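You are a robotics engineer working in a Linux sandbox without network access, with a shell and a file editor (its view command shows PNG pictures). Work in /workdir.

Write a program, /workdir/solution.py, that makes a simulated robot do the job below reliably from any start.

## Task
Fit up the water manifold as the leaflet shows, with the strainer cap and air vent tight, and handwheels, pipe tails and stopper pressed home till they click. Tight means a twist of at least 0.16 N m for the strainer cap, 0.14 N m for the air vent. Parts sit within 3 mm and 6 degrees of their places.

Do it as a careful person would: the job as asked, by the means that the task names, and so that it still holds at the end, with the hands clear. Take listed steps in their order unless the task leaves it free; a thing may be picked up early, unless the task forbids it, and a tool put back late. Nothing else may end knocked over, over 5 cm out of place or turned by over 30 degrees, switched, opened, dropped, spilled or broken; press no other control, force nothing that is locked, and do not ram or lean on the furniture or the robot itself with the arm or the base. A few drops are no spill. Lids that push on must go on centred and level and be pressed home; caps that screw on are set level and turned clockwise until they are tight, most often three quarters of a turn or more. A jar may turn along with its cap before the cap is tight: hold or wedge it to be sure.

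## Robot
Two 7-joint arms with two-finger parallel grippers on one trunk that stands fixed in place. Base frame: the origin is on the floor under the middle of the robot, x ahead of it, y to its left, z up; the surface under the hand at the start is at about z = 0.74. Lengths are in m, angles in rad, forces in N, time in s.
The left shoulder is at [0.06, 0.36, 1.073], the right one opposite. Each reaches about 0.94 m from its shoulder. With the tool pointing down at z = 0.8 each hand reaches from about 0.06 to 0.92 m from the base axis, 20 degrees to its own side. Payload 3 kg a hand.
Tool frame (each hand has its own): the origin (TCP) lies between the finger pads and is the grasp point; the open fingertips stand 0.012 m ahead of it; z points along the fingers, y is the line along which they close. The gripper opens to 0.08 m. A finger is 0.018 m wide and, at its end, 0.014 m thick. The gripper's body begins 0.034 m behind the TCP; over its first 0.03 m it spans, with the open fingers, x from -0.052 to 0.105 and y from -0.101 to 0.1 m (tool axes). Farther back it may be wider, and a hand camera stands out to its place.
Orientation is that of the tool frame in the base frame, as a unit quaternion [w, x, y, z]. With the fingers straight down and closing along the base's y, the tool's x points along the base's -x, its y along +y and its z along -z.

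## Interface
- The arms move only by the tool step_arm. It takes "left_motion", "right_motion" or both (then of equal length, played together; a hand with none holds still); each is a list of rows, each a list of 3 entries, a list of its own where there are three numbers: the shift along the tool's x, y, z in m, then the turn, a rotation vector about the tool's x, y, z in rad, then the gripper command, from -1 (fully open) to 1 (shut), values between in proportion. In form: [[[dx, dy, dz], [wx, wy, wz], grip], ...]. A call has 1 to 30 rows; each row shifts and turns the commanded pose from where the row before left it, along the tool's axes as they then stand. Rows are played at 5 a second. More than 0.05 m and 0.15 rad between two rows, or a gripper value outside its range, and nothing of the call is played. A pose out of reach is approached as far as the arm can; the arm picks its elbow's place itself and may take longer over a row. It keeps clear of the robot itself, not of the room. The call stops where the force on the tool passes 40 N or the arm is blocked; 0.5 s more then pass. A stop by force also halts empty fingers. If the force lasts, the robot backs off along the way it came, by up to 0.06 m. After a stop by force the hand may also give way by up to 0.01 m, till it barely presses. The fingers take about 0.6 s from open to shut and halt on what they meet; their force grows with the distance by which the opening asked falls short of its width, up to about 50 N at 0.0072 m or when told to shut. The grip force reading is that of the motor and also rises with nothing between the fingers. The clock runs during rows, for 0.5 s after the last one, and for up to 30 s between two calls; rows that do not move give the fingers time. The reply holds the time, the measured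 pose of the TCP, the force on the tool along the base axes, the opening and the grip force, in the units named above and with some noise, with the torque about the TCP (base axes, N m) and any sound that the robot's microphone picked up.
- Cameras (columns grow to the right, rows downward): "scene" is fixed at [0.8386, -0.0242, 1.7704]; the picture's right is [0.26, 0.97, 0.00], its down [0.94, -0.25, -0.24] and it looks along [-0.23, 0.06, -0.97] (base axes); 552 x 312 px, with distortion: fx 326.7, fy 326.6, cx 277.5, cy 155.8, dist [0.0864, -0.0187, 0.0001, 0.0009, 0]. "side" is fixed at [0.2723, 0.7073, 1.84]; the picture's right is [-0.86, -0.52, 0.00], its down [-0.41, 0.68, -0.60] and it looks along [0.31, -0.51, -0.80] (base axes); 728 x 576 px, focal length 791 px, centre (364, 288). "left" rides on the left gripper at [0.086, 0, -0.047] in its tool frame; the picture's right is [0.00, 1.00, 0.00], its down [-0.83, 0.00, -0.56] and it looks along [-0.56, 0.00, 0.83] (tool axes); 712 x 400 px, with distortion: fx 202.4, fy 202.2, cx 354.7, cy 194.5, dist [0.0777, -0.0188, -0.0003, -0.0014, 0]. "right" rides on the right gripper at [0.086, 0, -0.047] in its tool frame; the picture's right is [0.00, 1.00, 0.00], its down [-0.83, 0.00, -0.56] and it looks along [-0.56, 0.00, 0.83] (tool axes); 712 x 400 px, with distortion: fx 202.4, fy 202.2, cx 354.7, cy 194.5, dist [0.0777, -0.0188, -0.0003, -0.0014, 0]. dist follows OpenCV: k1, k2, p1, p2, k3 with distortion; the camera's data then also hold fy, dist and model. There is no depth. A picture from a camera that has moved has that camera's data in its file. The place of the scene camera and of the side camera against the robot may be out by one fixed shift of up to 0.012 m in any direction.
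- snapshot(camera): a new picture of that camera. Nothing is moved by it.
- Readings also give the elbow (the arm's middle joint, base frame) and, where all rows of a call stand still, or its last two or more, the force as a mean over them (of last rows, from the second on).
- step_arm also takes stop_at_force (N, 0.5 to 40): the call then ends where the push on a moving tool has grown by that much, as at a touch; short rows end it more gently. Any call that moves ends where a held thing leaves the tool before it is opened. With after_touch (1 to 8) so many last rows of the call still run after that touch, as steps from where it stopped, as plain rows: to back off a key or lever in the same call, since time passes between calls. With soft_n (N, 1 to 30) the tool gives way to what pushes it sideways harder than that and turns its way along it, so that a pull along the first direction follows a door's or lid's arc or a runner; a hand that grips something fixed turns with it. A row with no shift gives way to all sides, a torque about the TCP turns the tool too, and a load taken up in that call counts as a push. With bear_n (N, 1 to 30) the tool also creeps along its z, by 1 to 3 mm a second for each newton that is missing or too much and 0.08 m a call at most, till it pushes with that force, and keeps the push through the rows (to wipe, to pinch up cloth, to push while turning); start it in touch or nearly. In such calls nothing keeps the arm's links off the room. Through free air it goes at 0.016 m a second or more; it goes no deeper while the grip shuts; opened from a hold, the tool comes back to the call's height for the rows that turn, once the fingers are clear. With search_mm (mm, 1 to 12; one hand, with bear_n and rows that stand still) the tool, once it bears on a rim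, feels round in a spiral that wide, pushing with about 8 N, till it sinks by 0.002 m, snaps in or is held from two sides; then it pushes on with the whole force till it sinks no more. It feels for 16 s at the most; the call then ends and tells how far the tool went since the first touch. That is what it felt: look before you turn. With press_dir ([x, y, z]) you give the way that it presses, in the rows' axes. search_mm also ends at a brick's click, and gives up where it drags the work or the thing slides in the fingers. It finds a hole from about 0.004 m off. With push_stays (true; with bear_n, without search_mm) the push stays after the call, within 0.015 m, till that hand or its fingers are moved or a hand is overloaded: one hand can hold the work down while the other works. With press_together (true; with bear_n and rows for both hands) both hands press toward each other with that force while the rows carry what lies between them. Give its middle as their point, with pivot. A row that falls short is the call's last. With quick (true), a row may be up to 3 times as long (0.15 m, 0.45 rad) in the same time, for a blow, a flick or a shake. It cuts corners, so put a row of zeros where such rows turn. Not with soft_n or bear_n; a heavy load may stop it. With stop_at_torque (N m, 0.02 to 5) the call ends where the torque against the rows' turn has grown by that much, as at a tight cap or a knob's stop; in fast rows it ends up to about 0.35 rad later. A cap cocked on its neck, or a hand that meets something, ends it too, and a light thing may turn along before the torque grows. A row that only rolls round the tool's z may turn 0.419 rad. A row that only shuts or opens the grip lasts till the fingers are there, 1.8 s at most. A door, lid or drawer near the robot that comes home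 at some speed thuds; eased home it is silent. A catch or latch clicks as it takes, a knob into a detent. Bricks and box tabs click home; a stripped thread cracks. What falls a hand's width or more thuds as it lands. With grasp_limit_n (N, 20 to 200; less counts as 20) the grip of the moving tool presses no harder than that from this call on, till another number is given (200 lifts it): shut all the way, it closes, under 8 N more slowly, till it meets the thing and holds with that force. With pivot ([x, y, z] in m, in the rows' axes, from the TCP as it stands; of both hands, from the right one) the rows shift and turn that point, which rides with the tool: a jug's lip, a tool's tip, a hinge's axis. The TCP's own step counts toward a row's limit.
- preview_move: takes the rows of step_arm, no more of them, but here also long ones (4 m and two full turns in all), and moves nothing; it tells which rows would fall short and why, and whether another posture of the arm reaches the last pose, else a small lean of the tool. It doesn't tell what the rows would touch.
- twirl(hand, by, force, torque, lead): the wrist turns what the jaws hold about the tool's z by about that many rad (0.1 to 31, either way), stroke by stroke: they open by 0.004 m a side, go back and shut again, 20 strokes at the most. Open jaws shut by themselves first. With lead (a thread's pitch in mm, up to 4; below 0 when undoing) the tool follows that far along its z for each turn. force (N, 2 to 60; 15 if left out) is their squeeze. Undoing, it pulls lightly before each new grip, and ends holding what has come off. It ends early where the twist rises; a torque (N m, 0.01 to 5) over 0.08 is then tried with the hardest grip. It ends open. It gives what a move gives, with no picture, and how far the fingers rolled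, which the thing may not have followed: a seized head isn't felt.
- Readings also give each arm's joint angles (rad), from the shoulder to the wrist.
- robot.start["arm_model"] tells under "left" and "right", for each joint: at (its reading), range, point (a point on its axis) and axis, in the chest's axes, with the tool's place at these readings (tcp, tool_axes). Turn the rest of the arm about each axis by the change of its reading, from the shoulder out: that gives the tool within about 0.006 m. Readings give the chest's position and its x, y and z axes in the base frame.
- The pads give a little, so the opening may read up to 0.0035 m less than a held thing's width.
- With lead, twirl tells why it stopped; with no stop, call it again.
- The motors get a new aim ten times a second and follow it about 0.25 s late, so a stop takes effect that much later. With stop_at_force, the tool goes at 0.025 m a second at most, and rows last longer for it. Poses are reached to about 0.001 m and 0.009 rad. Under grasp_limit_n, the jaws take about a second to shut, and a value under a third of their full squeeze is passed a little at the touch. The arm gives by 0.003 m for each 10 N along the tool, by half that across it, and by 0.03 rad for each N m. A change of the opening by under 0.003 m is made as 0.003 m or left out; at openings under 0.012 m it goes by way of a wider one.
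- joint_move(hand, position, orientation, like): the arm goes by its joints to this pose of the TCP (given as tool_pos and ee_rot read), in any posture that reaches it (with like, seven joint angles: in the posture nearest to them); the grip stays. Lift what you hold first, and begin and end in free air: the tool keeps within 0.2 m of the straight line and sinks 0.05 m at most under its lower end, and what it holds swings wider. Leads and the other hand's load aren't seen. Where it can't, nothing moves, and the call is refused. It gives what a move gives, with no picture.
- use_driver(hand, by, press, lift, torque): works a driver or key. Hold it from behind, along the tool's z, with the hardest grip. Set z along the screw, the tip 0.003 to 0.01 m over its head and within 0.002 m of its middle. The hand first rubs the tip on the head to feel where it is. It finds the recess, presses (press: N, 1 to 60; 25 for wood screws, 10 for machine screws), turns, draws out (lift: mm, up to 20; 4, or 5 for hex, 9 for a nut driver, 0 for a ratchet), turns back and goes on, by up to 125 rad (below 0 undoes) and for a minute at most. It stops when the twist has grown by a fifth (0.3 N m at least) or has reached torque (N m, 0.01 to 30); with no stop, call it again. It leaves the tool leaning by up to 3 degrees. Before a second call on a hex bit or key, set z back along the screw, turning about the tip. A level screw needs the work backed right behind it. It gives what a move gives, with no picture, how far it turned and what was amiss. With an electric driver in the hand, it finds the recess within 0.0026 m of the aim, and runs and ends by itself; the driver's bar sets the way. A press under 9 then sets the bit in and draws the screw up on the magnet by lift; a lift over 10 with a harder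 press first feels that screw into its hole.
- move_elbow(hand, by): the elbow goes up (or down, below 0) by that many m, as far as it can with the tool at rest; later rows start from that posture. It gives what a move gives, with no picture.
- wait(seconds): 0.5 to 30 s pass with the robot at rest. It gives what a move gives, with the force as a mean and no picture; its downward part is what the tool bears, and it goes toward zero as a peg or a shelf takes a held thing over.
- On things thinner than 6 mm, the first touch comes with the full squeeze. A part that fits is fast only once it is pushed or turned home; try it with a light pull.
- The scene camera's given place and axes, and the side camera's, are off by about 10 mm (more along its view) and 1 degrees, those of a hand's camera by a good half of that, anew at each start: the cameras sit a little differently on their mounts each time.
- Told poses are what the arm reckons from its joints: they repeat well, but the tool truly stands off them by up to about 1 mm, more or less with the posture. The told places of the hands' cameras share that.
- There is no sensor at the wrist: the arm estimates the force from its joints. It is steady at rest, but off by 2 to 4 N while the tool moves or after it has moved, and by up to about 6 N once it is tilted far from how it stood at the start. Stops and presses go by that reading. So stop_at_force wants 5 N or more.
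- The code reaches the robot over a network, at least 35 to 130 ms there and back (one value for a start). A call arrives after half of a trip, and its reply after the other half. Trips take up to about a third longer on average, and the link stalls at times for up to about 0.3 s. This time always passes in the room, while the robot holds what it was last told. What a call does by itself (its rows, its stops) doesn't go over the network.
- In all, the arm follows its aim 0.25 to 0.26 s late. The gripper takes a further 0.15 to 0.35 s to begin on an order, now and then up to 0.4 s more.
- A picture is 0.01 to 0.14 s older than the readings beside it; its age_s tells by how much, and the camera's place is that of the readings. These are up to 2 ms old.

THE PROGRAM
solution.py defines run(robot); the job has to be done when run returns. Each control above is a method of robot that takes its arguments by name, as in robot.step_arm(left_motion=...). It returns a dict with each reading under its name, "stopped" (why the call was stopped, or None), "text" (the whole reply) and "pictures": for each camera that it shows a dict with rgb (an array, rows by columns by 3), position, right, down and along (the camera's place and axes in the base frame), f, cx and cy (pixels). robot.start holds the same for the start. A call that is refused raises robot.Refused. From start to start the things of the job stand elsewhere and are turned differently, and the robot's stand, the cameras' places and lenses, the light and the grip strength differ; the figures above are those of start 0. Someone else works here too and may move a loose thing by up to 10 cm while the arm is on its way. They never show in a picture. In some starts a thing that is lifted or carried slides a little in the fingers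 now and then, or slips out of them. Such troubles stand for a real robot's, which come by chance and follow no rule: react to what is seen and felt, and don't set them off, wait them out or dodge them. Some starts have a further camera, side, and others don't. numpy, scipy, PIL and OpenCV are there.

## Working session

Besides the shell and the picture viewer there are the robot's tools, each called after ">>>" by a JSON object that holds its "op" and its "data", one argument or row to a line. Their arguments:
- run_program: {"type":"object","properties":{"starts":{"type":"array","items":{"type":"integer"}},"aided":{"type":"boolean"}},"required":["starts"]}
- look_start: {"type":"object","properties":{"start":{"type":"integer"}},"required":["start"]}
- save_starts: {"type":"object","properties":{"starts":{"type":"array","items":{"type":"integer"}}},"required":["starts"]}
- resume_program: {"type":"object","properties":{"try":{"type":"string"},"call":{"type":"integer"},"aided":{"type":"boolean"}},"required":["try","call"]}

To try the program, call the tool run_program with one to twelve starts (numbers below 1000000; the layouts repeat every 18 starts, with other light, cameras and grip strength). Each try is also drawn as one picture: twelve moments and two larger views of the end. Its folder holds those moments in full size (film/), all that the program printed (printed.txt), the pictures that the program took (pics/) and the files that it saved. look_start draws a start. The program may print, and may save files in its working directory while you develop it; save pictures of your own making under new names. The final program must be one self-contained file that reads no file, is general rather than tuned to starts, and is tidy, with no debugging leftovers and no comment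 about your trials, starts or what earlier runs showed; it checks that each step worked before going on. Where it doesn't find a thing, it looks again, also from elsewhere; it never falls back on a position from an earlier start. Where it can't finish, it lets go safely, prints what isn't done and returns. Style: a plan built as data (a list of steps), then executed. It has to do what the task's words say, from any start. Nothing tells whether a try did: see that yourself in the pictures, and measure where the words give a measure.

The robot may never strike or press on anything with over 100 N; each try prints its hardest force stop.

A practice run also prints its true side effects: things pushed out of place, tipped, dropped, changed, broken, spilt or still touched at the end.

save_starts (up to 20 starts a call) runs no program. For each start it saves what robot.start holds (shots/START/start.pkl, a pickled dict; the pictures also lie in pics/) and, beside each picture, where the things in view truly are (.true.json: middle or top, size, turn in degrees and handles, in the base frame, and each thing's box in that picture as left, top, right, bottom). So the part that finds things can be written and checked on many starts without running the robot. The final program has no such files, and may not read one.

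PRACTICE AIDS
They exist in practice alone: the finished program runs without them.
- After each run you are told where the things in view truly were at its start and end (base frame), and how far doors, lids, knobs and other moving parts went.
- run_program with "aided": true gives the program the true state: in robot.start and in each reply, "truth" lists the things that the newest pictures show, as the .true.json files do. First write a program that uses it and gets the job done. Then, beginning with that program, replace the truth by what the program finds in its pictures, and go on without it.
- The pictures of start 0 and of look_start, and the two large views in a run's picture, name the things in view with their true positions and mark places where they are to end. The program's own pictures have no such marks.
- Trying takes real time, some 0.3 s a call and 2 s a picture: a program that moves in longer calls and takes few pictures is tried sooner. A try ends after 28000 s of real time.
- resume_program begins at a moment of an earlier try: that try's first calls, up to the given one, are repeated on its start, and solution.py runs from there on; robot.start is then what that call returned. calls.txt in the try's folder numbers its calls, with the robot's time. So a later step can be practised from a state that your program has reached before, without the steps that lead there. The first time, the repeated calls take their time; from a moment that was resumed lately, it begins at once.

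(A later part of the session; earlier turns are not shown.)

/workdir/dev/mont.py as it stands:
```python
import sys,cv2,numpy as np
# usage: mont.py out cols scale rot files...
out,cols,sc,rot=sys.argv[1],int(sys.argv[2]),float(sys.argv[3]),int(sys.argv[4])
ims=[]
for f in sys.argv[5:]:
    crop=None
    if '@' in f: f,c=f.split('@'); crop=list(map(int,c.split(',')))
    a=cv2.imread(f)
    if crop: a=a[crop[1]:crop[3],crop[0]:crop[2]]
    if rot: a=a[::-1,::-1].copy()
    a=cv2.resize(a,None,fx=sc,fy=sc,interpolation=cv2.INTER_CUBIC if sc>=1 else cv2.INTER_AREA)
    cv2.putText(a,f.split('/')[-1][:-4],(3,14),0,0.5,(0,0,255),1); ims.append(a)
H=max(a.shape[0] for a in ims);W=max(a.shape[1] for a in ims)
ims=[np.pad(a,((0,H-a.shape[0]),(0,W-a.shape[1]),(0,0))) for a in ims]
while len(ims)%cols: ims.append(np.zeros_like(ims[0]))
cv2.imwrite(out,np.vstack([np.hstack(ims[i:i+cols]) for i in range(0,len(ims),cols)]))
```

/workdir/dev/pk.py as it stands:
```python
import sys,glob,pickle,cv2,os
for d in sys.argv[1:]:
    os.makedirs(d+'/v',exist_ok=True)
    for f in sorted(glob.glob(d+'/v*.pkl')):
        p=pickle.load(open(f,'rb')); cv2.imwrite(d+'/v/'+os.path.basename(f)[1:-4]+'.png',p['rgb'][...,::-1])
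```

>>> {"op": "run_program", "data": {
  "starts": [27,28,29,30,31,32,33,34,35],
  "aided": true
}}

```text
start 27: the program ran to its end; ended at 77 s after 60 calls; force stops 0; side effects: none; picture: runs/008_start27/film.png
truly, at the start (base frame, m): water manifold middle [0.593, -0.026, 0.776], turned -16.0 degrees; strainer middle [0.689, 0.349, 0.776], turned -96.0 degrees; strainer cap middle [0.642, 0.266, 0.763], turned 69.0 degrees; air vent middle [0.524, 0.367, 0.762], turned 180.0 degrees; handwheel middle [0.766, 0.178, 0.753], turned 41.0 degrees; pipe tail middle [0.615, -0.394, 0.798], turned -86.0 degrees; handwheel middle [0.641, 0.356, 0.761], turned 132.0 degrees; pipe tail middle [0.527, -0.269, 0.798], turned -86.0 degrees; handwheel middle [0.592, 0.488, 0.753], turned 51.0 degrees; pipe tail middle [0.607, -0.264, 0.798], turned -86.0 degrees; handwheel middle [0.586, 0.305, 0.761], turned 64.0 degrees; blanking stopper middle [0.613, -0.306, 0.759], turned -45.0 degrees; valve parts board middle [0.617, 0.291, 0.744], turned -96.0 degrees
truly, at the end (base frame, m): water manifold middle [0.593, -0.026, 0.776], turned -16.0 degrees; strainer middle [0.689, 0.349, 0.776], turned -96.0 degrees; strainer cap middle [0.642, 0.266, 0.763], turned 69.0 degrees; air vent middle [0.524, 0.367, 0.762], turned 180.0 degrees; handwheel middle [0.766, 0.178, 0.753], turned 41.0 degrees; pipe tail middle [0.615, -0.394, 0.798], turned -86.0 degrees; handwheel middle [0.641, 0.356, 0.761], turned 132.0 degrees; pipe tail middle [0.527, -0.269, 0.798], turned -86.0 degrees; handwheel middle [0.592, 0.488, 0.753], turned 51.0 degrees; pipe tail middle [0.607, -0.264, 0.798], turned -86.0 degrees; handwheel middle [0.586, 0.305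, 0.761], turned 64.0 degrees; blanking stopper middle [0.613, -0.306, 0.759], turned -45.0 degrees; orange work t-shirt middle [0.612, -0.618, 0.784], its own corners (two of the hem, then the upper outer ends) [[0.62, -0.712, 0.743], [0.594, -0.608, 0.742], [0.741, -0.699, 0.752], [0.553, -0.687, 0.741]], the middle of its top edge [0.644, -0.508, 0.745], 12% lying open; pipe board middle [0.611, -0.324, 0.752], turned -86.0 degrees; valve parts board middle [0.617, 0.291, 0.744], turned -96.0 degrees

start 28: the program ran to its end; ended at 72 s after 60 calls; force stops 0; side effects: none; picture: runs/008_start28/film.png
truly, at the start (base frame, m): water manifold middle [0.683, -0.063, 0.776], turned -89.0 degrees; strainer middle [0.769, 0.301, 0.776], turned 36.0 degrees; strainer cap middle [0.77, 0.211, 0.763], turned -114.0 degrees; air vent middle [0.749, 0.137, 0.762], turned 31.0 degrees; handwheel middle [0.604, 0.161, 0.761], turned -147.0 degrees; pipe tail middle [0.702, -0.442, 0.798], turned -87.0 degrees; handwheel middle [0.696, 0.258, 0.761], turned 1.0 degrees; pipe tail middle [0.615, -0.317, 0.798], turned -87.0 degrees; handwheel middle [0.719, 0.427, 0.753], turned 36.0 degrees; pipe tail middle [0.694, -0.312, 0.798], turned -87.0 degrees; handwheel middle [0.639, 0.27, 0.761], turned -14.0 degrees; blanking stopper middle [0.745, -0.435, 0.759], turned 71.0 degrees; valve parts board middle [0.705, 0.25, 0.744], turned -90.0 degrees; pipe board middle [0.698, -0.372, 0.752], turned -87.0 degrees
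truly, at the end (base frame, m): water manifold middle [0.683, -0.063, 0.776], turned -89.0 degrees; strainer middle [0.769, 0.301, 0.776], turned 36.0 degrees; strainer cap middle [0.77, 0.211, 0.763], turned -114.0 degrees; air vent middle [0.749, 0.137, 0.762], turned 31.0 degrees; handwheel middle [0.604, 0.161, 0.761], turned -147.0 degrees; pipe tail middle [0.702, -0.442, 0.798], turned -87.0 degrees; handwheel middle [0.696, 0.258, 0.761], turned 1.0 degrees; pipe tail middle [0.615, -0.317, 0.798], turned -87.0 degrees; handwheel middle [0.719, 0.427, 0.753], turned 36.0 degrees; pipe tail middle [0.694, -0.312, 0.798], turned -87.0 degrees; handwheel middle [0.639, 0.27, 0.761], turned -14.0 degrees; blanking stopper middle [0.745, -0.435, 0.759], turned 71.0 degrees; orange work t-shirt middle [0.662, -0.668, 0.784], its own corners (two of the hem, then the upper outer ends) [[0.67, -0.762, 0.743], [0.644, -0.658, 0.742], [0.791, -0.749, 0.752], [0.603, -0.737, 0.741]], the middle of its top edge [0.694, -0.558, 0.745], 12% lying open; pipe board middle [0.698, -0.372, 0.752], turned -87.0 degrees

start 29: the program ran to its end; ended at 74 s after 60 calls; force stops 0; side effects: none; picture: runs/008_start29/film.png
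truly, at the start (base frame, m): water manifold middle [0.711, -0.053, 0.776], turned -91.0 degrees; strainer middle [0.77, 0.315, 0.776], turned -90.0 degrees; strainer cap middle [0.77, 0.245, 0.763], turned -90.0 degrees; air vent middle [0.869, 0.144, 0.754], turned 121.0 degrees; handwheel middle [0.61, 0.193, 0.761], turned -99.0 degrees; pipe tail middle [0.68, -0.484, 0.798], turned -96.0 degrees; handwheel middle [0.695, 0.31, 0.761], turned -90.0 degrees; pipe tail middle [0.614, -0.346, 0.798], turned -96.0 degrees; handwheel middle [0.668, 0.396, 0.753], turned -58.0 degrees; pipe tail middle [0.694, -0.355, 0.798], turned -96.0 degrees; handwheel middle [0.711, 0.233, 0.761], turned -167.0 degrees; blanking stopper middle [0.655, -0.413, 0.759], turned -85.0 degrees; pipe board middle [0.687, -0.414, 0.752], turned -96.0 degrees; valve parts board middle [0.705, 0.25, 0.744], turned -90.0 degrees; leaflet middle [0.948, -0.086, 0.873], turned -91.0 degrees
truly, at the end (base frame, m): water manifold middle [0.711, -0.053, 0.776], turned -91.0 degrees; strainer middle [0.77, 0.315, 0.776], turned -90.0 degrees; strainer cap middle [0.77, 0.245, 0.763], turned -90.0 degrees; air vent middle [0.869, 0.144, 0.754], turned 121.0 degrees; handwheel middle [0.61, 0.193, 0.761], turned -99.0 degrees; pipe tail middle [0.68, -0.484, 0.798], turned -96.0 degrees; handwheel middle [0.695, 0.31, 0.761], turned -90.0 degrees; pipe tail middle [0.614, -0.346, 0.798], turned -96.0 degrees; handwheel middle [0.668, 0.396, 0.753], turned -58.0 degrees; pipe tail middle [0.694, -0.355, 0.798], turned -96.0 degrees; handwheel middle [0.711, 0.233, 0.761], turned -167.0 degrees; blanking stopper middle [0.655, -0.413, 0.759], turned -85.0 degrees; orange work t-shirt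 middle [0.662, -0.669, 0.784], its own corners (two of the hem, then the upper outer ends) [[0.67, -0.762, 0.743], [0.644, -0.658, 0.742], [0.791, -0.749, 0.752], [0.603, -0.737, 0.741]], the middle of its top edge [0.694, -0.558, 0.745], 12% lying open; pipe board middle [0.687, -0.414, 0.752], turned -96.0 degrees

start 30: the program ran to its end; ended at 70 s after 60 calls; force stops 0; side effects: none; picture: runs/008_start30/film.png
truly, at the start (base frame, m): water manifold middle [0.684, -0.096, 0.776], turned 179.0 degrees; strainer middle [0.757, 0.248, 0.776], turned -88.0 degrees; strainer cap middle [0.723, 0.16, 0.763], turned -82.0 degrees; air vent middle [0.723, 0.1, 0.762], turned 85.0 degrees; handwheel middle [0.832, 0.008, 0.753], turned 67.0 degrees; pipe tail middle [0.705, -0.49, 0.798], turned -90.0 degrees; handwheel middle [0.682, 0.241, 0.761], turned -88.0 degrees; pipe tail middle [0.625, -0.36, 0.798], turned -90.0 degrees; handwheel middle [0.608, 0.265, 0.761], turned 142.0 degrees; pipe tail middle [0.705, -0.36, 0.798], turned -90.0 degrees; handwheel middle [0.655, 0.144, 0.761], turned -34.0 degrees; blanking stopper middle [0.648, -0.479, 0.758], turned 0.0 degrees; valve parts board middle [0.694, 0.181, 0.744], turned -88.0 degrees; pipe board middle [0.705, -0.42, 0.752], turned -90.0 degrees; orange work t-shirt middle [0.662, -0.719, 0.784], its own corners (two of the hem, then the upper outer ends) [[0.67, -0.812, 0.743], [0.644, -0.708, 0.742], [0.791, -0.799, 0.752], [0.603, -0.787, 0.741]], the middle of its top edge [0.694, -0.608, 0.745], 12% lying open
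truly, at the end (base frame, m): water manifold middle [0.684, -0.096, 0.776], turned 179.0 degrees; strainer middle [0.757, 0.248, 0.776], turned -88.0 degrees; strainer cap middle [0.723, 0.16, 0.763], turned -82.0 degrees; air vent middle [0.723, 0.1, 0.762], turned 85.0 degrees; handwheel middle [0.832, 0.008, 0.753], turned 67.0 degrees; pipe tail middle [0.705, -0.49, 0.798], turned -90.0 degrees; handwheel middle [0.682, 0.241, 0.761], turned -88.0 degrees; pipe tail middle [0.625, -0.36, 0.798], turned -90.0 degrees; handwheel middle [0.608, 0.265, 0.761], turned 142.0 degrees; pipe tail middle [0.705, -0.36, 0.798], turned -90.0 degrees; handwheel middle [0.655, 0.144, 0.761], turned -34.0 degrees; blanking stopper middle [0.648, -0.479, 0.758], turned 0.0 degrees; orange work t-shirt middle [0.662, -0.719, 0.784], its own corners (two of the hem, then the upper outer ends) [[0.67, -0.812, 0.743], [0.644, -0.708, 0.742], [0.791, -0.799, 0.752], [0.603, -0.787, 0.741]], the middle of its top edge [0.694, -0.608, 0.745], 12% lying open; pipe board middle [0.705, -0.42, 0.752], turned -90.0 degrees

start 31: the program ran to its end; ended at 82 s after 63 calls; force stops 0; side effects: none; picture: runs/008_start31/film.png
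truly, at the start (base frame, m): water manifold middle [0.609, -0.061, 0.776], turned 4.0 degrees; strainer middle [0.707, 0.309, 0.776], turned -86.0 degrees; strainer cap middle [0.712, 0.239, 0.763], turned -86.0 degrees; air vent middle [0.806, 0.304, 0.754], turned 91.0 degrees; handwheel middle [0.575, 0.238, 0.761], turned -24.0 degrees; pipe tail middle [0.616, -0.446, 0.798], turned -100.0 degrees; handwheel middle [0.654, 0.239, 0.761], turned 132.0 degrees; pipe tail middle [0.559, -0.304, 0.798], turned -100.0 degrees; handwheel middle [0.648, 0.074, 0.753], turned -40.0 degrees; pipe tail middle [0.638, -0.318, 0.798], turned -100.0 degrees; handwheel middle [0.628, 0.304, 0.761], turned 32.0 degrees; blanking stopper middle [0.613, -0.349, 0.759], turned -38.0 degrees; pipe board middle [0.628, -0.377, 0.752], turned -100.0 degrees; leaflet middle [0.892, -0.059, 0.873], turned -89.0 degrees; valve parts board middle [0.647, 0.24, 0.744], turned -86.0 degrees
truly, at the end (base frame, m): water manifold middle [0.609, -0.061, 0.776], turned 4.0 degrees; strainer middle [0.707, 0.309, 0.776], turned -86.0 degrees; strainer cap middle [0.712, 0.239, 0.763], turned -86.0 degrees; air vent middle [0.806, 0.304, 0.754], turned 91.0 degrees; handwheel middle [0.575, 0.238, 0.761], turned -24.0 degrees; pipe tail middle [0.616, -0.446, 0.798], turned -100.0 degrees; handwheel middle [0.654, 0.239, 0.761], turned 132.0 degrees; pipe tail middle [0.559, -0.304, 0.798], turned -100.0 degrees; handwheel middle [0.648, 0.074, 0.753], turned -40.0 degrees; pipe tail middle [0.638, -0.318, 0.798], turned -100.0 degrees; handwheel middle [0.628, 0.304, 0.761], turned 32.0 degrees; blanking stopper middle [0.613, -0.349, 0.759], turned -38.0 degrees; orange work t-shirt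 middle [0.612, -0.669, 0.784], its own corners (two of the hem, then the upper outer ends) [[0.62, -0.762, 0.743], [0.594, -0.658, 0.742], [0.741, -0.749, 0.752], [0.553, -0.737, 0.741]], the middle of its top edge [0.644, -0.558, 0.745], 12% lying open; pipe board middle [0.628, -0.377, 0.752], turned -100.0 degrees; valve parts board middle [0.647, 0.24, 0.744], turned -86.0 degrees

start 32: the program ran to its end; ended at 79 s after 60 calls; force stops 0; side effects: none; picture: runs/008_start32/film.png
truly, at the start (base frame, m): water manifold middle [0.628, -0.146, 0.776], turned -7.0 degrees; strainer middle [0.66, 0.216, 0.776], turned 170.0 degrees; strainer cap middle [0.709, 0.161, 0.763], turned -93.0 degrees; air vent middle [0.72, 0.352, 0.754], turned -44.0 degrees; handwheel middle [0.814, 0.035, 0.753], turned -26.0 degrees; pipe tail middle [0.664, -0.515, 0.798], turned -94.0 degrees; handwheel middle [0.66, 0.269, 0.761], turned 11.0 degrees; pipe tail middle [0.594, -0.379, 0.798], turned -94.0 degrees; handwheel middle [0.888, 0.123, 0.753], turned 171.0 degrees; pipe tail middle [0.674, -0.385, 0.798], turned -94.0 degrees; handwheel middle [0.765, 0.198, 0.761], turned 18.0 degrees; blanking stopper middle [0.714, -0.389, 0.759], turned -62.0 degrees; valve parts board middle [0.705, 0.2, 0.744], turned -90.0 degrees; pipe board middle [0.669, -0.445, 0.752], turned -94.0 degrees
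truly, at the end (base frame, m): water manifold middle [0.628, -0.146, 0.776], turned -7.0 degrees; strainer middle [0.66, 0.216, 0.776], turned 170.0 degrees; strainer cap middle [0.709, 0.161, 0.763], turned -93.0 degrees; air vent middle [0.72, 0.352, 0.754], turned -44.0 degrees; handwheel middle [0.814, 0.035, 0.753], turned -26.0 degrees; pipe tail middle [0.664, -0.515, 0.798], turned -94.0 degrees; handwheel middle [0.66, 0.269, 0.761], turned 11.0 degrees; pipe tail middle [0.594, -0.379, 0.798], turned -94.0 degrees; handwheel middle [0.888, 0.123, 0.753], turned 171.0 degrees; pipe tail middle [0.674, -0.385, 0.798], turned -94.0 degrees; handwheel middle [0.765, 0.198, 0.761], turned 18.0 degrees; blanking stopper middle [0.714, -0.389, 0.759], turned -62.0 degrees; pipe board middle [0.669, -0.445, 0.752], turned -94.0 degrees; orange work t-shirt middle [0.662, -0.719, 0.784], its own corners (two of the hem, then the upper outer ends) [[0.67, -0.812, 0.743], [0.644, -0.708, 0.742], [0.791, -0.799, 0.752], [0.603, -0.787, 0.741]], the middle of its top edge [0.694, -0.608, 0.745], 12% lying open

start 33: the program ran to its end; ended at 75 s after 60 calls; force stops 0; side effects: none; picture: runs/008_start33/film.png
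truly, at the start (base frame, m): water manifold middle [0.621, -0.037, 0.776], turned 161.0 degrees; strainer middle [0.642, 0.311, 0.776], turned 164.0 degrees; strainer cap middle [0.77, 0.245, 0.763], turned -90.0 degrees; air vent middle [0.729, 0.357, 0.762], turned -1.0 degrees; handwheel middle [0.782, 0.184, 0.761], turned -152.0 degrees; pipe tail middle [0.688, -0.458, 0.798], turned -82.0 degrees; handwheel middle [0.635, 0.255, 0.761], turned -177.0 degrees; pipe tail middle [0.591, -0.341, 0.798], turned -82.0 degrees; handwheel middle [0.693, 0.134, 0.761], turned 180.0 degrees; pipe tail middle [0.67, -0.329, 0.798], turned -82.0 degrees; handwheel middle [0.693, 0.259, 0.761], turned 75.0 degrees; blanking stopper middle [0.616, -0.426, 0.758], turned 3.0 degrees; valve parts board middle [0.705, 0.25, 0.744], turned -90.0 degrees; pipe board middle [0.679, -0.389, 0.752], turned -82.0 degrees; leaflet middle [0.962, -0.036, 0.873], turned -89.0 degrees
truly, at the end (base frame, m): water manifold middle [0.621, -0.037, 0.776], turned 161.0 degrees; strainer middle [0.642, 0.311, 0.776], turned 164.0 degrees; strainer cap middle [0.77, 0.245, 0.763], turned -90.0 degrees; air vent middle [0.729, 0.357, 0.762], turned -1.0 degrees; handwheel middle [0.782, 0.184, 0.761], turned -152.0 degrees; pipe tail middle [0.688, -0.458, 0.798], turned -82.0 degrees; handwheel middle [0.635, 0.255, 0.761], turned -177.0 degrees; pipe tail middle [0.591, -0.341, 0.798], turned -82.0 degrees; handwheel middle [0.693, 0.134, 0.761], turned 180.0 degrees; pipe tail middle [0.67, -0.329, 0.798], turned -82.0 degrees; handwheel middle [0.693, 0.259, 0.761], turned 75.0 degrees; blanking stopper middle [0.616, -0.426, 0.758], turned 3.0 degrees; orange work t-shirt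 middle [0.662, -0.669, 0.784], its own corners (two of the hem, then the upper outer ends) [[0.67, -0.762, 0.743], [0.644, -0.658, 0.742], [0.791, -0.749, 0.752], [0.603, -0.737, 0.741]], the middle of its top edge [0.694, -0.558, 0.745], 12% lying open; pipe board middle [0.679, -0.389, 0.752], turned -82.0 degrees

start 34: the program ran to its end; ended at 77 s after 63 calls; force stops 0; side effects: none; picture: runs/008_start34/film.png
truly, at the start (base frame, m): water manifold middle [0.744, 0.002, 0.776], turned 92.0 degrees; strainer middle [0.745, 0.361, 0.776], turned 141.0 degrees; strainer cap middle [0.663, 0.236, 0.763], turned -63.0 degrees; air vent middle [0.714, 0.534, 0.754], turned 86.0 degrees; handwheel middle [0.592, 0.128, 0.753], turned 125.0 degrees; pipe tail middle [0.705, -0.39, 0.798], turned -90.0 degrees; handwheel middle [0.77, 0.281, 0.761], turned 21.0 degrees; pipe tail middle [0.625, -0.26, 0.798], turned -90.0 degrees; handwheel middle [0.882, 0.291, 0.753], turned 10.0 degrees; pipe tail middle [0.705, -0.26, 0.798], turned -90.0 degrees; handwheel middle [0.65, 0.306, 0.761], turned -73.0 degrees; blanking stopper middle [0.656, -0.329, 0.759], turned 52.0 degrees; valve parts board middle [0.705, 0.3, 0.744], turned -90.0 degrees; pipe board middle [0.705, -0.32, 0.752], turned -90.0 degrees
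truly, at the end (base frame, m): water manifold middle [0.744, 0.002, 0.776], turned 92.0 degrees; strainer middle [0.745, 0.361, 0.776], turned 141.0 degrees; strainer cap middle [0.663, 0.236, 0.763], turned -63.0 degrees; air vent middle [0.714, 0.534, 0.754], turned 86.0 degrees; handwheel middle [0.592, 0.128, 0.753], turned 125.0 degrees; pipe tail middle [0.705, -0.39, 0.798], turned -90.0 degrees; handwheel middle [0.77, 0.281, 0.761], turned 21.0 degrees; pipe tail middle [0.625, -0.26, 0.798], turned -90.0 degrees; handwheel middle [0.882, 0.291, 0.753], turned 10.0 degrees; pipe tail middle [0.705, -0.26, 0.798], turned -90.0 degrees; handwheel middle [0.65, 0.306, 0.761], turned -73.0 degrees; blanking stopper middle [0.656, -0.329, 0.759], turned 52.0 degrees; orange work t-shirt middle [0.662, -0.619, 0.784], its own corners (two of the hem, then the upper outer ends) [[0.67, -0.712, 0.743], [0.644, -0.608, 0.742], [0.791, -0.699, 0.752], [0.603, -0.687, 0.741]], the middle of its top edge [0.694, -0.508, 0.745], 12% lying open; pipe board middle [0.705, -0.32, 0.752], turned -90.0 degrees; valve parts board middle [0.705, 0.3, 0.744], turned -90.0 degrees

start 35: the program ran to its end; ended at 70 s after 57 calls; force stops 0; side effects: none; picture: runs/008_start35/film.png
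truly, at the start (base frame, m): water manifold middle [0.693, 0.018, 0.776], turned 172.0 degrees; strainer middle [0.82, 0.415, 0.776], turned -90.0 degrees; strainer cap middle [0.82, 0.345, 0.763], turned -90.0 degrees; air vent middle [0.559, 0.277, 0.754], turned -129.0 degrees; handwheel middle [0.943, 0.292, 0.753], turned 149.0 degrees; pipe tail middle [0.714, -0.383, 0.798], turned -90.0 degrees; handwheel middle [0.824, 0.285, 0.761], turned -58.0 degrees; pipe tail middle [0.634, -0.254, 0.798], turned -90.0 degrees; handwheel middle [0.878, 0.507, 0.753], turned -165.0 degrees; pipe tail middle [0.714, -0.253, 0.798], turned -90.0 degrees; handwheel middle [0.692, 0.316, 0.761], turned 102.0 degrees; blanking stopper middle [0.774, -0.294, 0.759], turned 57.0 degrees; pipe board middle [0.714, -0.313, 0.752], turned -90.0 degrees; leaflet middle [0.988, 0.0, 0.873], turned -89.0 degrees
truly, at the end (base frame, m): water manifold middle [0.693, 0.018, 0.776], turned 172.0 degrees; strainer middle [0.82, 0.415, 0.776], turned -90.0 degrees; strainer cap middle [0.82, 0.345, 0.763], turned -90.0 degrees; air vent middle [0.559, 0.277, 0.754], turned -129.0 degrees; handwheel middle [0.943, 0.292, 0.753], turned 149.0 degrees; pipe tail middle [0.714, -0.383, 0.798], turned -90.0 degrees; handwheel middle [0.824, 0.285, 0.761], turned -58.0 degrees; pipe tail middle [0.634, -0.254, 0.798], turned -90.0 degrees; handwheel middle [0.878, 0.507, 0.753], turned -165.0 degrees; pipe tail middle [0.714, -0.253, 0.798], turned -90.0 degrees; handwheel middle [0.692, 0.316, 0.761], turned 102.0 degrees; blanking stopper middle [0.774, -0.294, 0.759], turned 57.0 degrees; orange work t-shirt middle [0.712, -0.568, 0.784], its own corners (two of the hem, then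 the upper outer ends) [[0.72, -0.662, 0.743], [0.694, -0.558, 0.742], [0.841, -0.649, 0.752], [0.653, -0.637, 0.741]], the middle of its top edge [0.744, -0.458, 0.745], 12% lying open; pipe board middle [0.714, -0.313, 0.752], turned -90.0 degrees
```

```bash
mkdir -p /workdir/src && cd /workdir && cat > src/a_geom.py <<'E'
import math
from dataclasses import dataclass, field, replace

import cv2
import numpy as np
from scipy.optimize import least_squares
from scipy.spatial.transform import Rotation

MM = 0.001
UP = np.array([0.0, 0.0, 1.0])
TABLE = 0.74
HANDS = ("left", "right")
SIDE = {"left": 1, "right": -1}
OTHER = {"left": "right", "right": "left"}


class Trouble(Exception):
    """A step did not work out; the message says what was seen or felt."""


# ---------------------------------------------------------------- geometry

def unit(v):
    v = np.asarray(v, float)
    return v / np.maximum(np.linalg.norm(v, axis=-1, keepdims=True), 1e-12)


def turn(vector):
    return Rotation.from_rotvec(np.asarray(vector, float)).as_matrix()


def turn_vector(matrix):
    return Rotation.from_matrix(matrix).as_rotvec()


def frame(z, x):
    """The axes whose z is given and whose x lies nearest to the given one."""
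    z = unit(z)
    x = unit(x - z * (z @ x))
    return np.column_stack([x, np.cross(z, x), z])


def tool_axes(yaw, pitch=0.0):
    """Fingers down and camera looking along yaw; pitch leans the fingers that way (degrees)."""
    return turn(UP * math.radians(yaw)) @ turn([0, -math.radians(pitch), 0]) @ np.diag([-1.0, 1.0, -1.0])


def level(angle):
    return np.array([math.cos(angle), math.sin(angle), 0.0])


def grid(*axes):
    return np.stack(np.meshgrid(*axes, indexing="ij"), -1)


def softened(residuals):
    """Residuals whose squares add up to a Cauchy loss."""
    return np.sign(residuals) * np.sqrt(np.log1p(residuals ** 2))
E
cat > src/b_view.py <<'E'


# ---------------------------------------------------------------- pictures

class Camera:
    """What is learnt about a hand camera: how it sits on its mount and how it tints."""

    def __init__(self):
        self.mount = np.zeros(6)
        self.gain = np.ones(3, np.float32)


class View:
    """One picture of a hand camera."""

    def __init__(self, picture, camera):
        self.camera = camera
        self.rgb = np.asarray(picture["rgb"])
        self.focal = np.array([picture["f"], picture.get("fy", picture["f"])])
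        self.centre = np.array([picture["cx"], picture["cy"]])
        self.dist = picture.get("dist", [0.0] * 5)
        self.told_place = np.array(picture["position"], float)
        u, _, vt = np.linalg.svd(np.array([picture["right"], picture["down"], picture["along"]]).T)
        self.told_axes = u @ vt
        self.remount()

    def remount(self):
        self.place = self.told_place + self.told_axes @ self.camera.mount[:3]
        self.axes = self.told_axes @ turn(self.camera.mount[3:])

    def _bend(self, x, y):
        k1, k2, p1, p2 = self.dist[:4]
        r2 = np.minimum(x * x + y * y, 4.2)
        return 1 + k1 * r2 + k2 * r2 * r2, 2 * p1 * x * y + p2 * (r2 + 2 * x * x), p1 * (r2 + 2 * y * y) + 2 * p2 * x * y

    def project(self, points):
        local = (points - self.place) @ self.axes
        depth = np.maximum(local[..., 2], 1e-3)
        x, y = np.clip(local[..., 0] / depth, -5, 5), np.clip(local[..., 1] / depth, -5, 5)
        scale, dx, dy = self._bend(x, y)
        return np.stack([x * scale + dx, y * scale + dy], -1) * self.focal + self.centre

    def rays(self, pixels):
        """Directions in the camera's axes."""
        bent = (pixels - self.centre) / self.focal
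        x, y = bent[..., 0], bent[..., 1]
        for _ in range(12):
            scale, dx, dy = self._bend(x, y)
            x, y = (bent[..., 0] - dx) / scale, (bent[..., 1] - dy) / scale
        return np.stack([x, y, np.ones_like(x)], -1)


def sample(image, pixels):
    """The image at these (column, row) places, zero outside it."""
    flat = pixels.reshape(-1, 2).astype(np.float32)
    rows = np.resize(flat, (len(flat) // 1000 + 1, 1000, 2))
    values = cv2.remap(image, rows, None, cv2.INTER_LINEAR)
    return values.reshape((-1,) + image.shape[2:])[:len(flat)].reshape(pixels.shape[:-1] + image.shape[2:])


def wood_like(rgb):
    red, green, blue = np.moveaxis(rgb.astype(np.float32), -1, 0)
    return (red > green) & (blue > 0.4 * red) & (blue < 0.92 * red) & (red > 110)


def grain_map(view, table):
    """The table's grain as seen from above, and where the view shows it well."""
    pixels = view.project(table)
    column, row = pixels[..., 0], pixels[..., 1]
    offset = table - view.place
    distance = np.linalg.norm(offset, axis=-1)
    good = (abs(column - 356) < 336) & (row > 3) & (row < 340) & ((row < 245) | (abs(column - 356) < 50))
    good &= (offset @ view.axes[:, 2] > 0.5 * distance) & (-offset[..., 2] > 0.55 * distance)
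    rgb = sample(view.rgb, pixels)
    good &= cv2.blur(wood_like(rgb).astype(np.float32), (15, 15)) > 0.6
    grey = np.log(rgb.mean(-1, dtype=np.float32) + 10)
    grain = cv2.GaussianBlur(grey, (0, 0), 1) - cv2.GaussianBlur(grey, (0, 0), 5)
    return grain, cv2.erode(good.astype(np.uint8), np.ones((31, 31), np.uint8))


def grain_matches(views, reach):
    """Pairs of rays from two views to the same spot of the table."""
    table = grid(np.arange(0.28, 1.0, MM), np.arange(-0.66, 0.66, MM), [TABLE])[:, :, 0]
    maps = [grain_map(view, table) for view in views]
    half, edge, found = 12, 12 + reach, []
    for i, (grain, good) in enumerate(maps):
        corners = cv2.goodFeaturesToTrack(grain, 80, 0.02, 20, mask=good, blockSize=9)
        for c, r in [] if corners is None else corners.reshape(-1, 2).astype(int):
            if min(r, c) < edge or r >= grain.shape[0] - edge or c >= grain.shape[1] - edge:
                continue
            patch = grain[r - half:r + half + 1, c - half:c + half + 1]
            for j, (other, other_good) in enumerate(maps):
                if j == i or not other_good[r, c]:
                    continue
                fit = cv2.matchTemplate(other[r - edge:r + edge + 1, c - edge:c + edge + 1], patch, cv2.TM_CCOEFF_NORMED)
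                _, best, _, (b, a) = cv2.minMaxLoc(fit)
                if best > 0.78 and min(a, b) > 0 and max(a, b) < 2 * reach:
                    shift = [a + peak_offset(*fit[a - 1:a + 2, b]) - reach, b + peak_offset(*fit[a, b - 1:b + 2]) - reach, 0]
                    found.append((i, j, views[i].project(table[r, c]), views[j].project(table[r, c] + np.array(shift) * MM)))
    if len(found) < 40:
        raise Trouble("too little of the table's grain was seen to set up the cameras")
    first, second, here, there = (np.array(column) for column in zip(*found))
    for k, view in enumerate(views):
        here[first == k] = view.rays(here[first == k])[:, :2]
        there[second == k] = view.rays(there[second == k])[:, :2]
    return (first, np.c_[here, np.ones(len(here))]), (second, np.c_[there, np.ones(len(there))])


def peak_offset(before, at, after):
    return 0.5 * (before - after) / np.minimum(before - 2 * at + after, -1e-9)


def calibrate(views, cameras):
    """Finds how the cameras sit on their mounts: the table's grain must coincide in all views."""
    def on_table(index, rays):
        places = np.array([view.place for view in views])[index]
        rays = np.einsum("nij,nj->ni", np.array([view.axes for view in views])[index], rays)
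        return places[:, :2] + rays[:, :2] * ((TABLE - places[:, 2]) / rays[:, 2])[:, None]

    def residuals(mounts, pairs):
        for camera, mount in zip(cameras, mounts.reshape(-1, 6)):
            camera.mount = mount
        for view in views:
            view.remount()
        return np.r_[softened((on_table(*pairs[0]) - on_table(*pairs[1])).ravel() / (0.4 * MM)), mounts / 0.01]

    mounts = np.zeros(6 * len(cameras))
    for reach in (28, 6, 4):
        pairs = grain_matches(views, reach)
        mounts = least_squares(residuals, mounts, args=(pairs,), x_scale=1e-3, max_nfev=30).x
        residuals(mounts, pairs)
    return pairs, np.median(abs(on_table(*pairs[0]) - on_table(*pairs[1])))
E
cat > dev/load.py <<'E'
import glob,pickle,os,sys,types,time
import numpy as np
np.set_printoptions(precision=3,suppress=True,linewidth=200)
def source(): return ''.join(open(f).read() for f in sorted(glob.glob('/workdir/src/*.py')))
S=types.ModuleType('S'); sys.modules['S']=S
open('/workdir/tmp/_src.py','w').write(source())
exec(compile(source(),'/workdir/tmp/_src.py','exec'),S.__dict__)
def folder(n): return glob.glob(f'/workdir/runs/00[78]_start{n}')[0]
def load(n,cal=True):
    cams={h:S.Camera() for h in S.HANDS}; d=folder(n)
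    if cal:
        c=pickle.load(open(d+'/cal.pkl','rb'))
        for h in cams: cams[h].__dict__.update(c[h])
    vs=[]
    for f in sorted(glob.glob(d+'/v*.pkl')):
        h='left' if '_left' in os.path.basename(f) else 'right'
        v=S.View(pickle.load(open(f,'rb')),cams[h]); v.name=os.path.basename(f)[1:-4]; v.hand=h; vs.append(v)
    T=[]
    for t in pickle.load(open(d+'/truth.pkl','rb')):
        if not any(u['name']==t['name'] and np.linalg.norm(np.subtract(u['centre'],t['centre']))<0.012 for u in T): T.append(t)
    return cams,vs,T
E
cat > dev/t_cal.py <<'E'
from load import *
for n in map(int,sys.argv[1:]):
    cams,vs,T=load(n,False); t=time.time()
    pairs,med=S.calibrate([v for v in vs if 'sur' in v.name],list(cams.values()))
    I,J=pairs[0][0],pairs[1][0]
    print(n,len(I),((I<7)&(J<7)).sum(),((I>=7)&(J>=7)).sum(),round(med*1e3,2),*[f'{c.mount[:3]*1e3} {np.degrees(c.mount[3:])}' for c in cams.values()],round(time.time()-t,1),flush=True)
    pickle.dump({h:dict(mount=c.mount) for h,c in cams.items()},open(folder(n)+'/cal.pkl','wb'))
E
cd dev; export OMP_NUM_THREADS=1 OPENBLAS_NUM_THREADS=1; python t_cal.py $(seq 18 26) > ../tmp/o1 & python t_cal.py $(seq 27 35) > ../tmp/o2; wait; cat ../tmp/o1 ../tmp/o2
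```

```text
18 2258 1023 890 0.27 [ 0.536  4.284 -7.085] [-0.609  0.655 -0.023] [ 1.085  4.066 -2.574] [ 0.231  0.536 -0.439] 8.4
19 1648 807 633 0.27 [ 1.591 -6.454  8.368] [-0.375 -0.691  0.355] [ 3.968 -0.22   7.578] [-0.071  0.352 -0.376] 7.8
20 1508 541 664 0.37 [-2.129  4.832  1.34 ] [0.19  0.832 0.513] [ 0.153  1.667 -1.428] [-0.298 -0.089  0.092] 7.8
21 2094 944 678 0.26 [  0.633   3.235 -11.097] [-0.034  0.496 -0.235] [ -1.052   4.741 -12.238] [-0.793  0.495  0.01 ] 8.2
22 1797 520 987 0.33 [3.028 3.643 1.661] [-0.428 -0.268 -0.428] [ 6.15  -2.617 -1.535] [-0.216 -0.267 -0.129] 7.7
23 1417 593 580 0.44 [ -4.489   0.155 -11.405] [0.303 0.332 0.356] [  3.623   4.719 -10.151] [0.299 0.056 0.129] 7.7
24 1572 587 724 0.27 [-3.567 -3.004  6.826] [ 0.064 -0.25  -0.024] [-1.503 -1.746 -1.221] [-0.554 -0.02   0.049] 7.6
25 1717 952 606 0.35 [ 3.828  0.014 -3.182] [-0.114 -0.097 -0.151] [ 0.614 -5.055  0.059] [-0.246 -0.149 -0.43 ] 7.9
26 1674 541 887 0.26 [-1.292  3.133 10.959] [-0.152 -0.311  0.632] [-0.954  1.79   6.389] [ 0.119 -0.071  0.096] 7.4
27 1301 508 537 0.24 [-1.178  3.405 -4.063] [ 0.589  0.522 -0.371] [ 2.614 -3.223 -6.286] [-0.805  0.396 -0.434] 7.8
28 1156 574 402 0.22 [1.998 0.479 1.957] [-0.636  0.217  0.064] [ 0.938 -1.542  9.011] [-0.52   0.048 -0.136] 7.4
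29 1645 674 742 0.26 [ -1.138   2.047 -11.081] [-0.091  0.167  0.301] [-0.082  1.283 -6.745] [ 0.075  0.198 -0.772] 7.6
30 1467 749 557 0.25 [-3.004 -2.652  3.333] [-0.03 -0.45  0.17] [ 3.906  5.698 -2.593] [ 0.108 -0.743  0.053] 7.6
31 1255 512 506 0.24 [-2.435 -3.273 -4.826] [-0.001 -0.043 -0.024] [ 0.266 -2.808  0.21 ] [ 0.077 -0.532  0.166] 7.2
32 1260 434 647 0.2 [3.113 4.05  6.125] [-0.177 -0.542 -0.417] [-4.377 -1.517  3.662] [ 0.207  0.279 -0.065] 7.2
33 1274 274 989 0.35 [-1.937 -1.851 -6.509] [-0.183  0.197  0.378] [-1.033 -4.536 -6.034] [-0.588  0.009 -0.265] 7.3
34 1311 485 559 0.25 [ 8.075  7.261 -5.686] [ 0.181  0.416 -0.455] [-0.505  2.84  -5.142] [-0.182  0.155  0.951] 7.6
35 1792 793 733 0.28 [ 1.055 -5.13  -2.255] [ 0.19  -0.174  0.34 ] [ 4.795 -5.312 -3.762] [0.228 0.279 0.032] 7.8
```

```bash
cd /workdir; python dev/pk.py runs/008_start*; f=""; for n in 19 20 23 24 25 28 30 32 33 34; do d=$(ls -d runs/00[78]_start$n); f="$f $d/v/001_left_sur.png $(ls $d/v/*right_sur.png | sed -n 2p) $(ls $d/v/*left_near.png | sed -n 3p)"; done; python dev/mont.py tmp/a.png 3 0.8 0 $(echo $f | cut -d' ' -f1-18)
```

```text
(no output)
```

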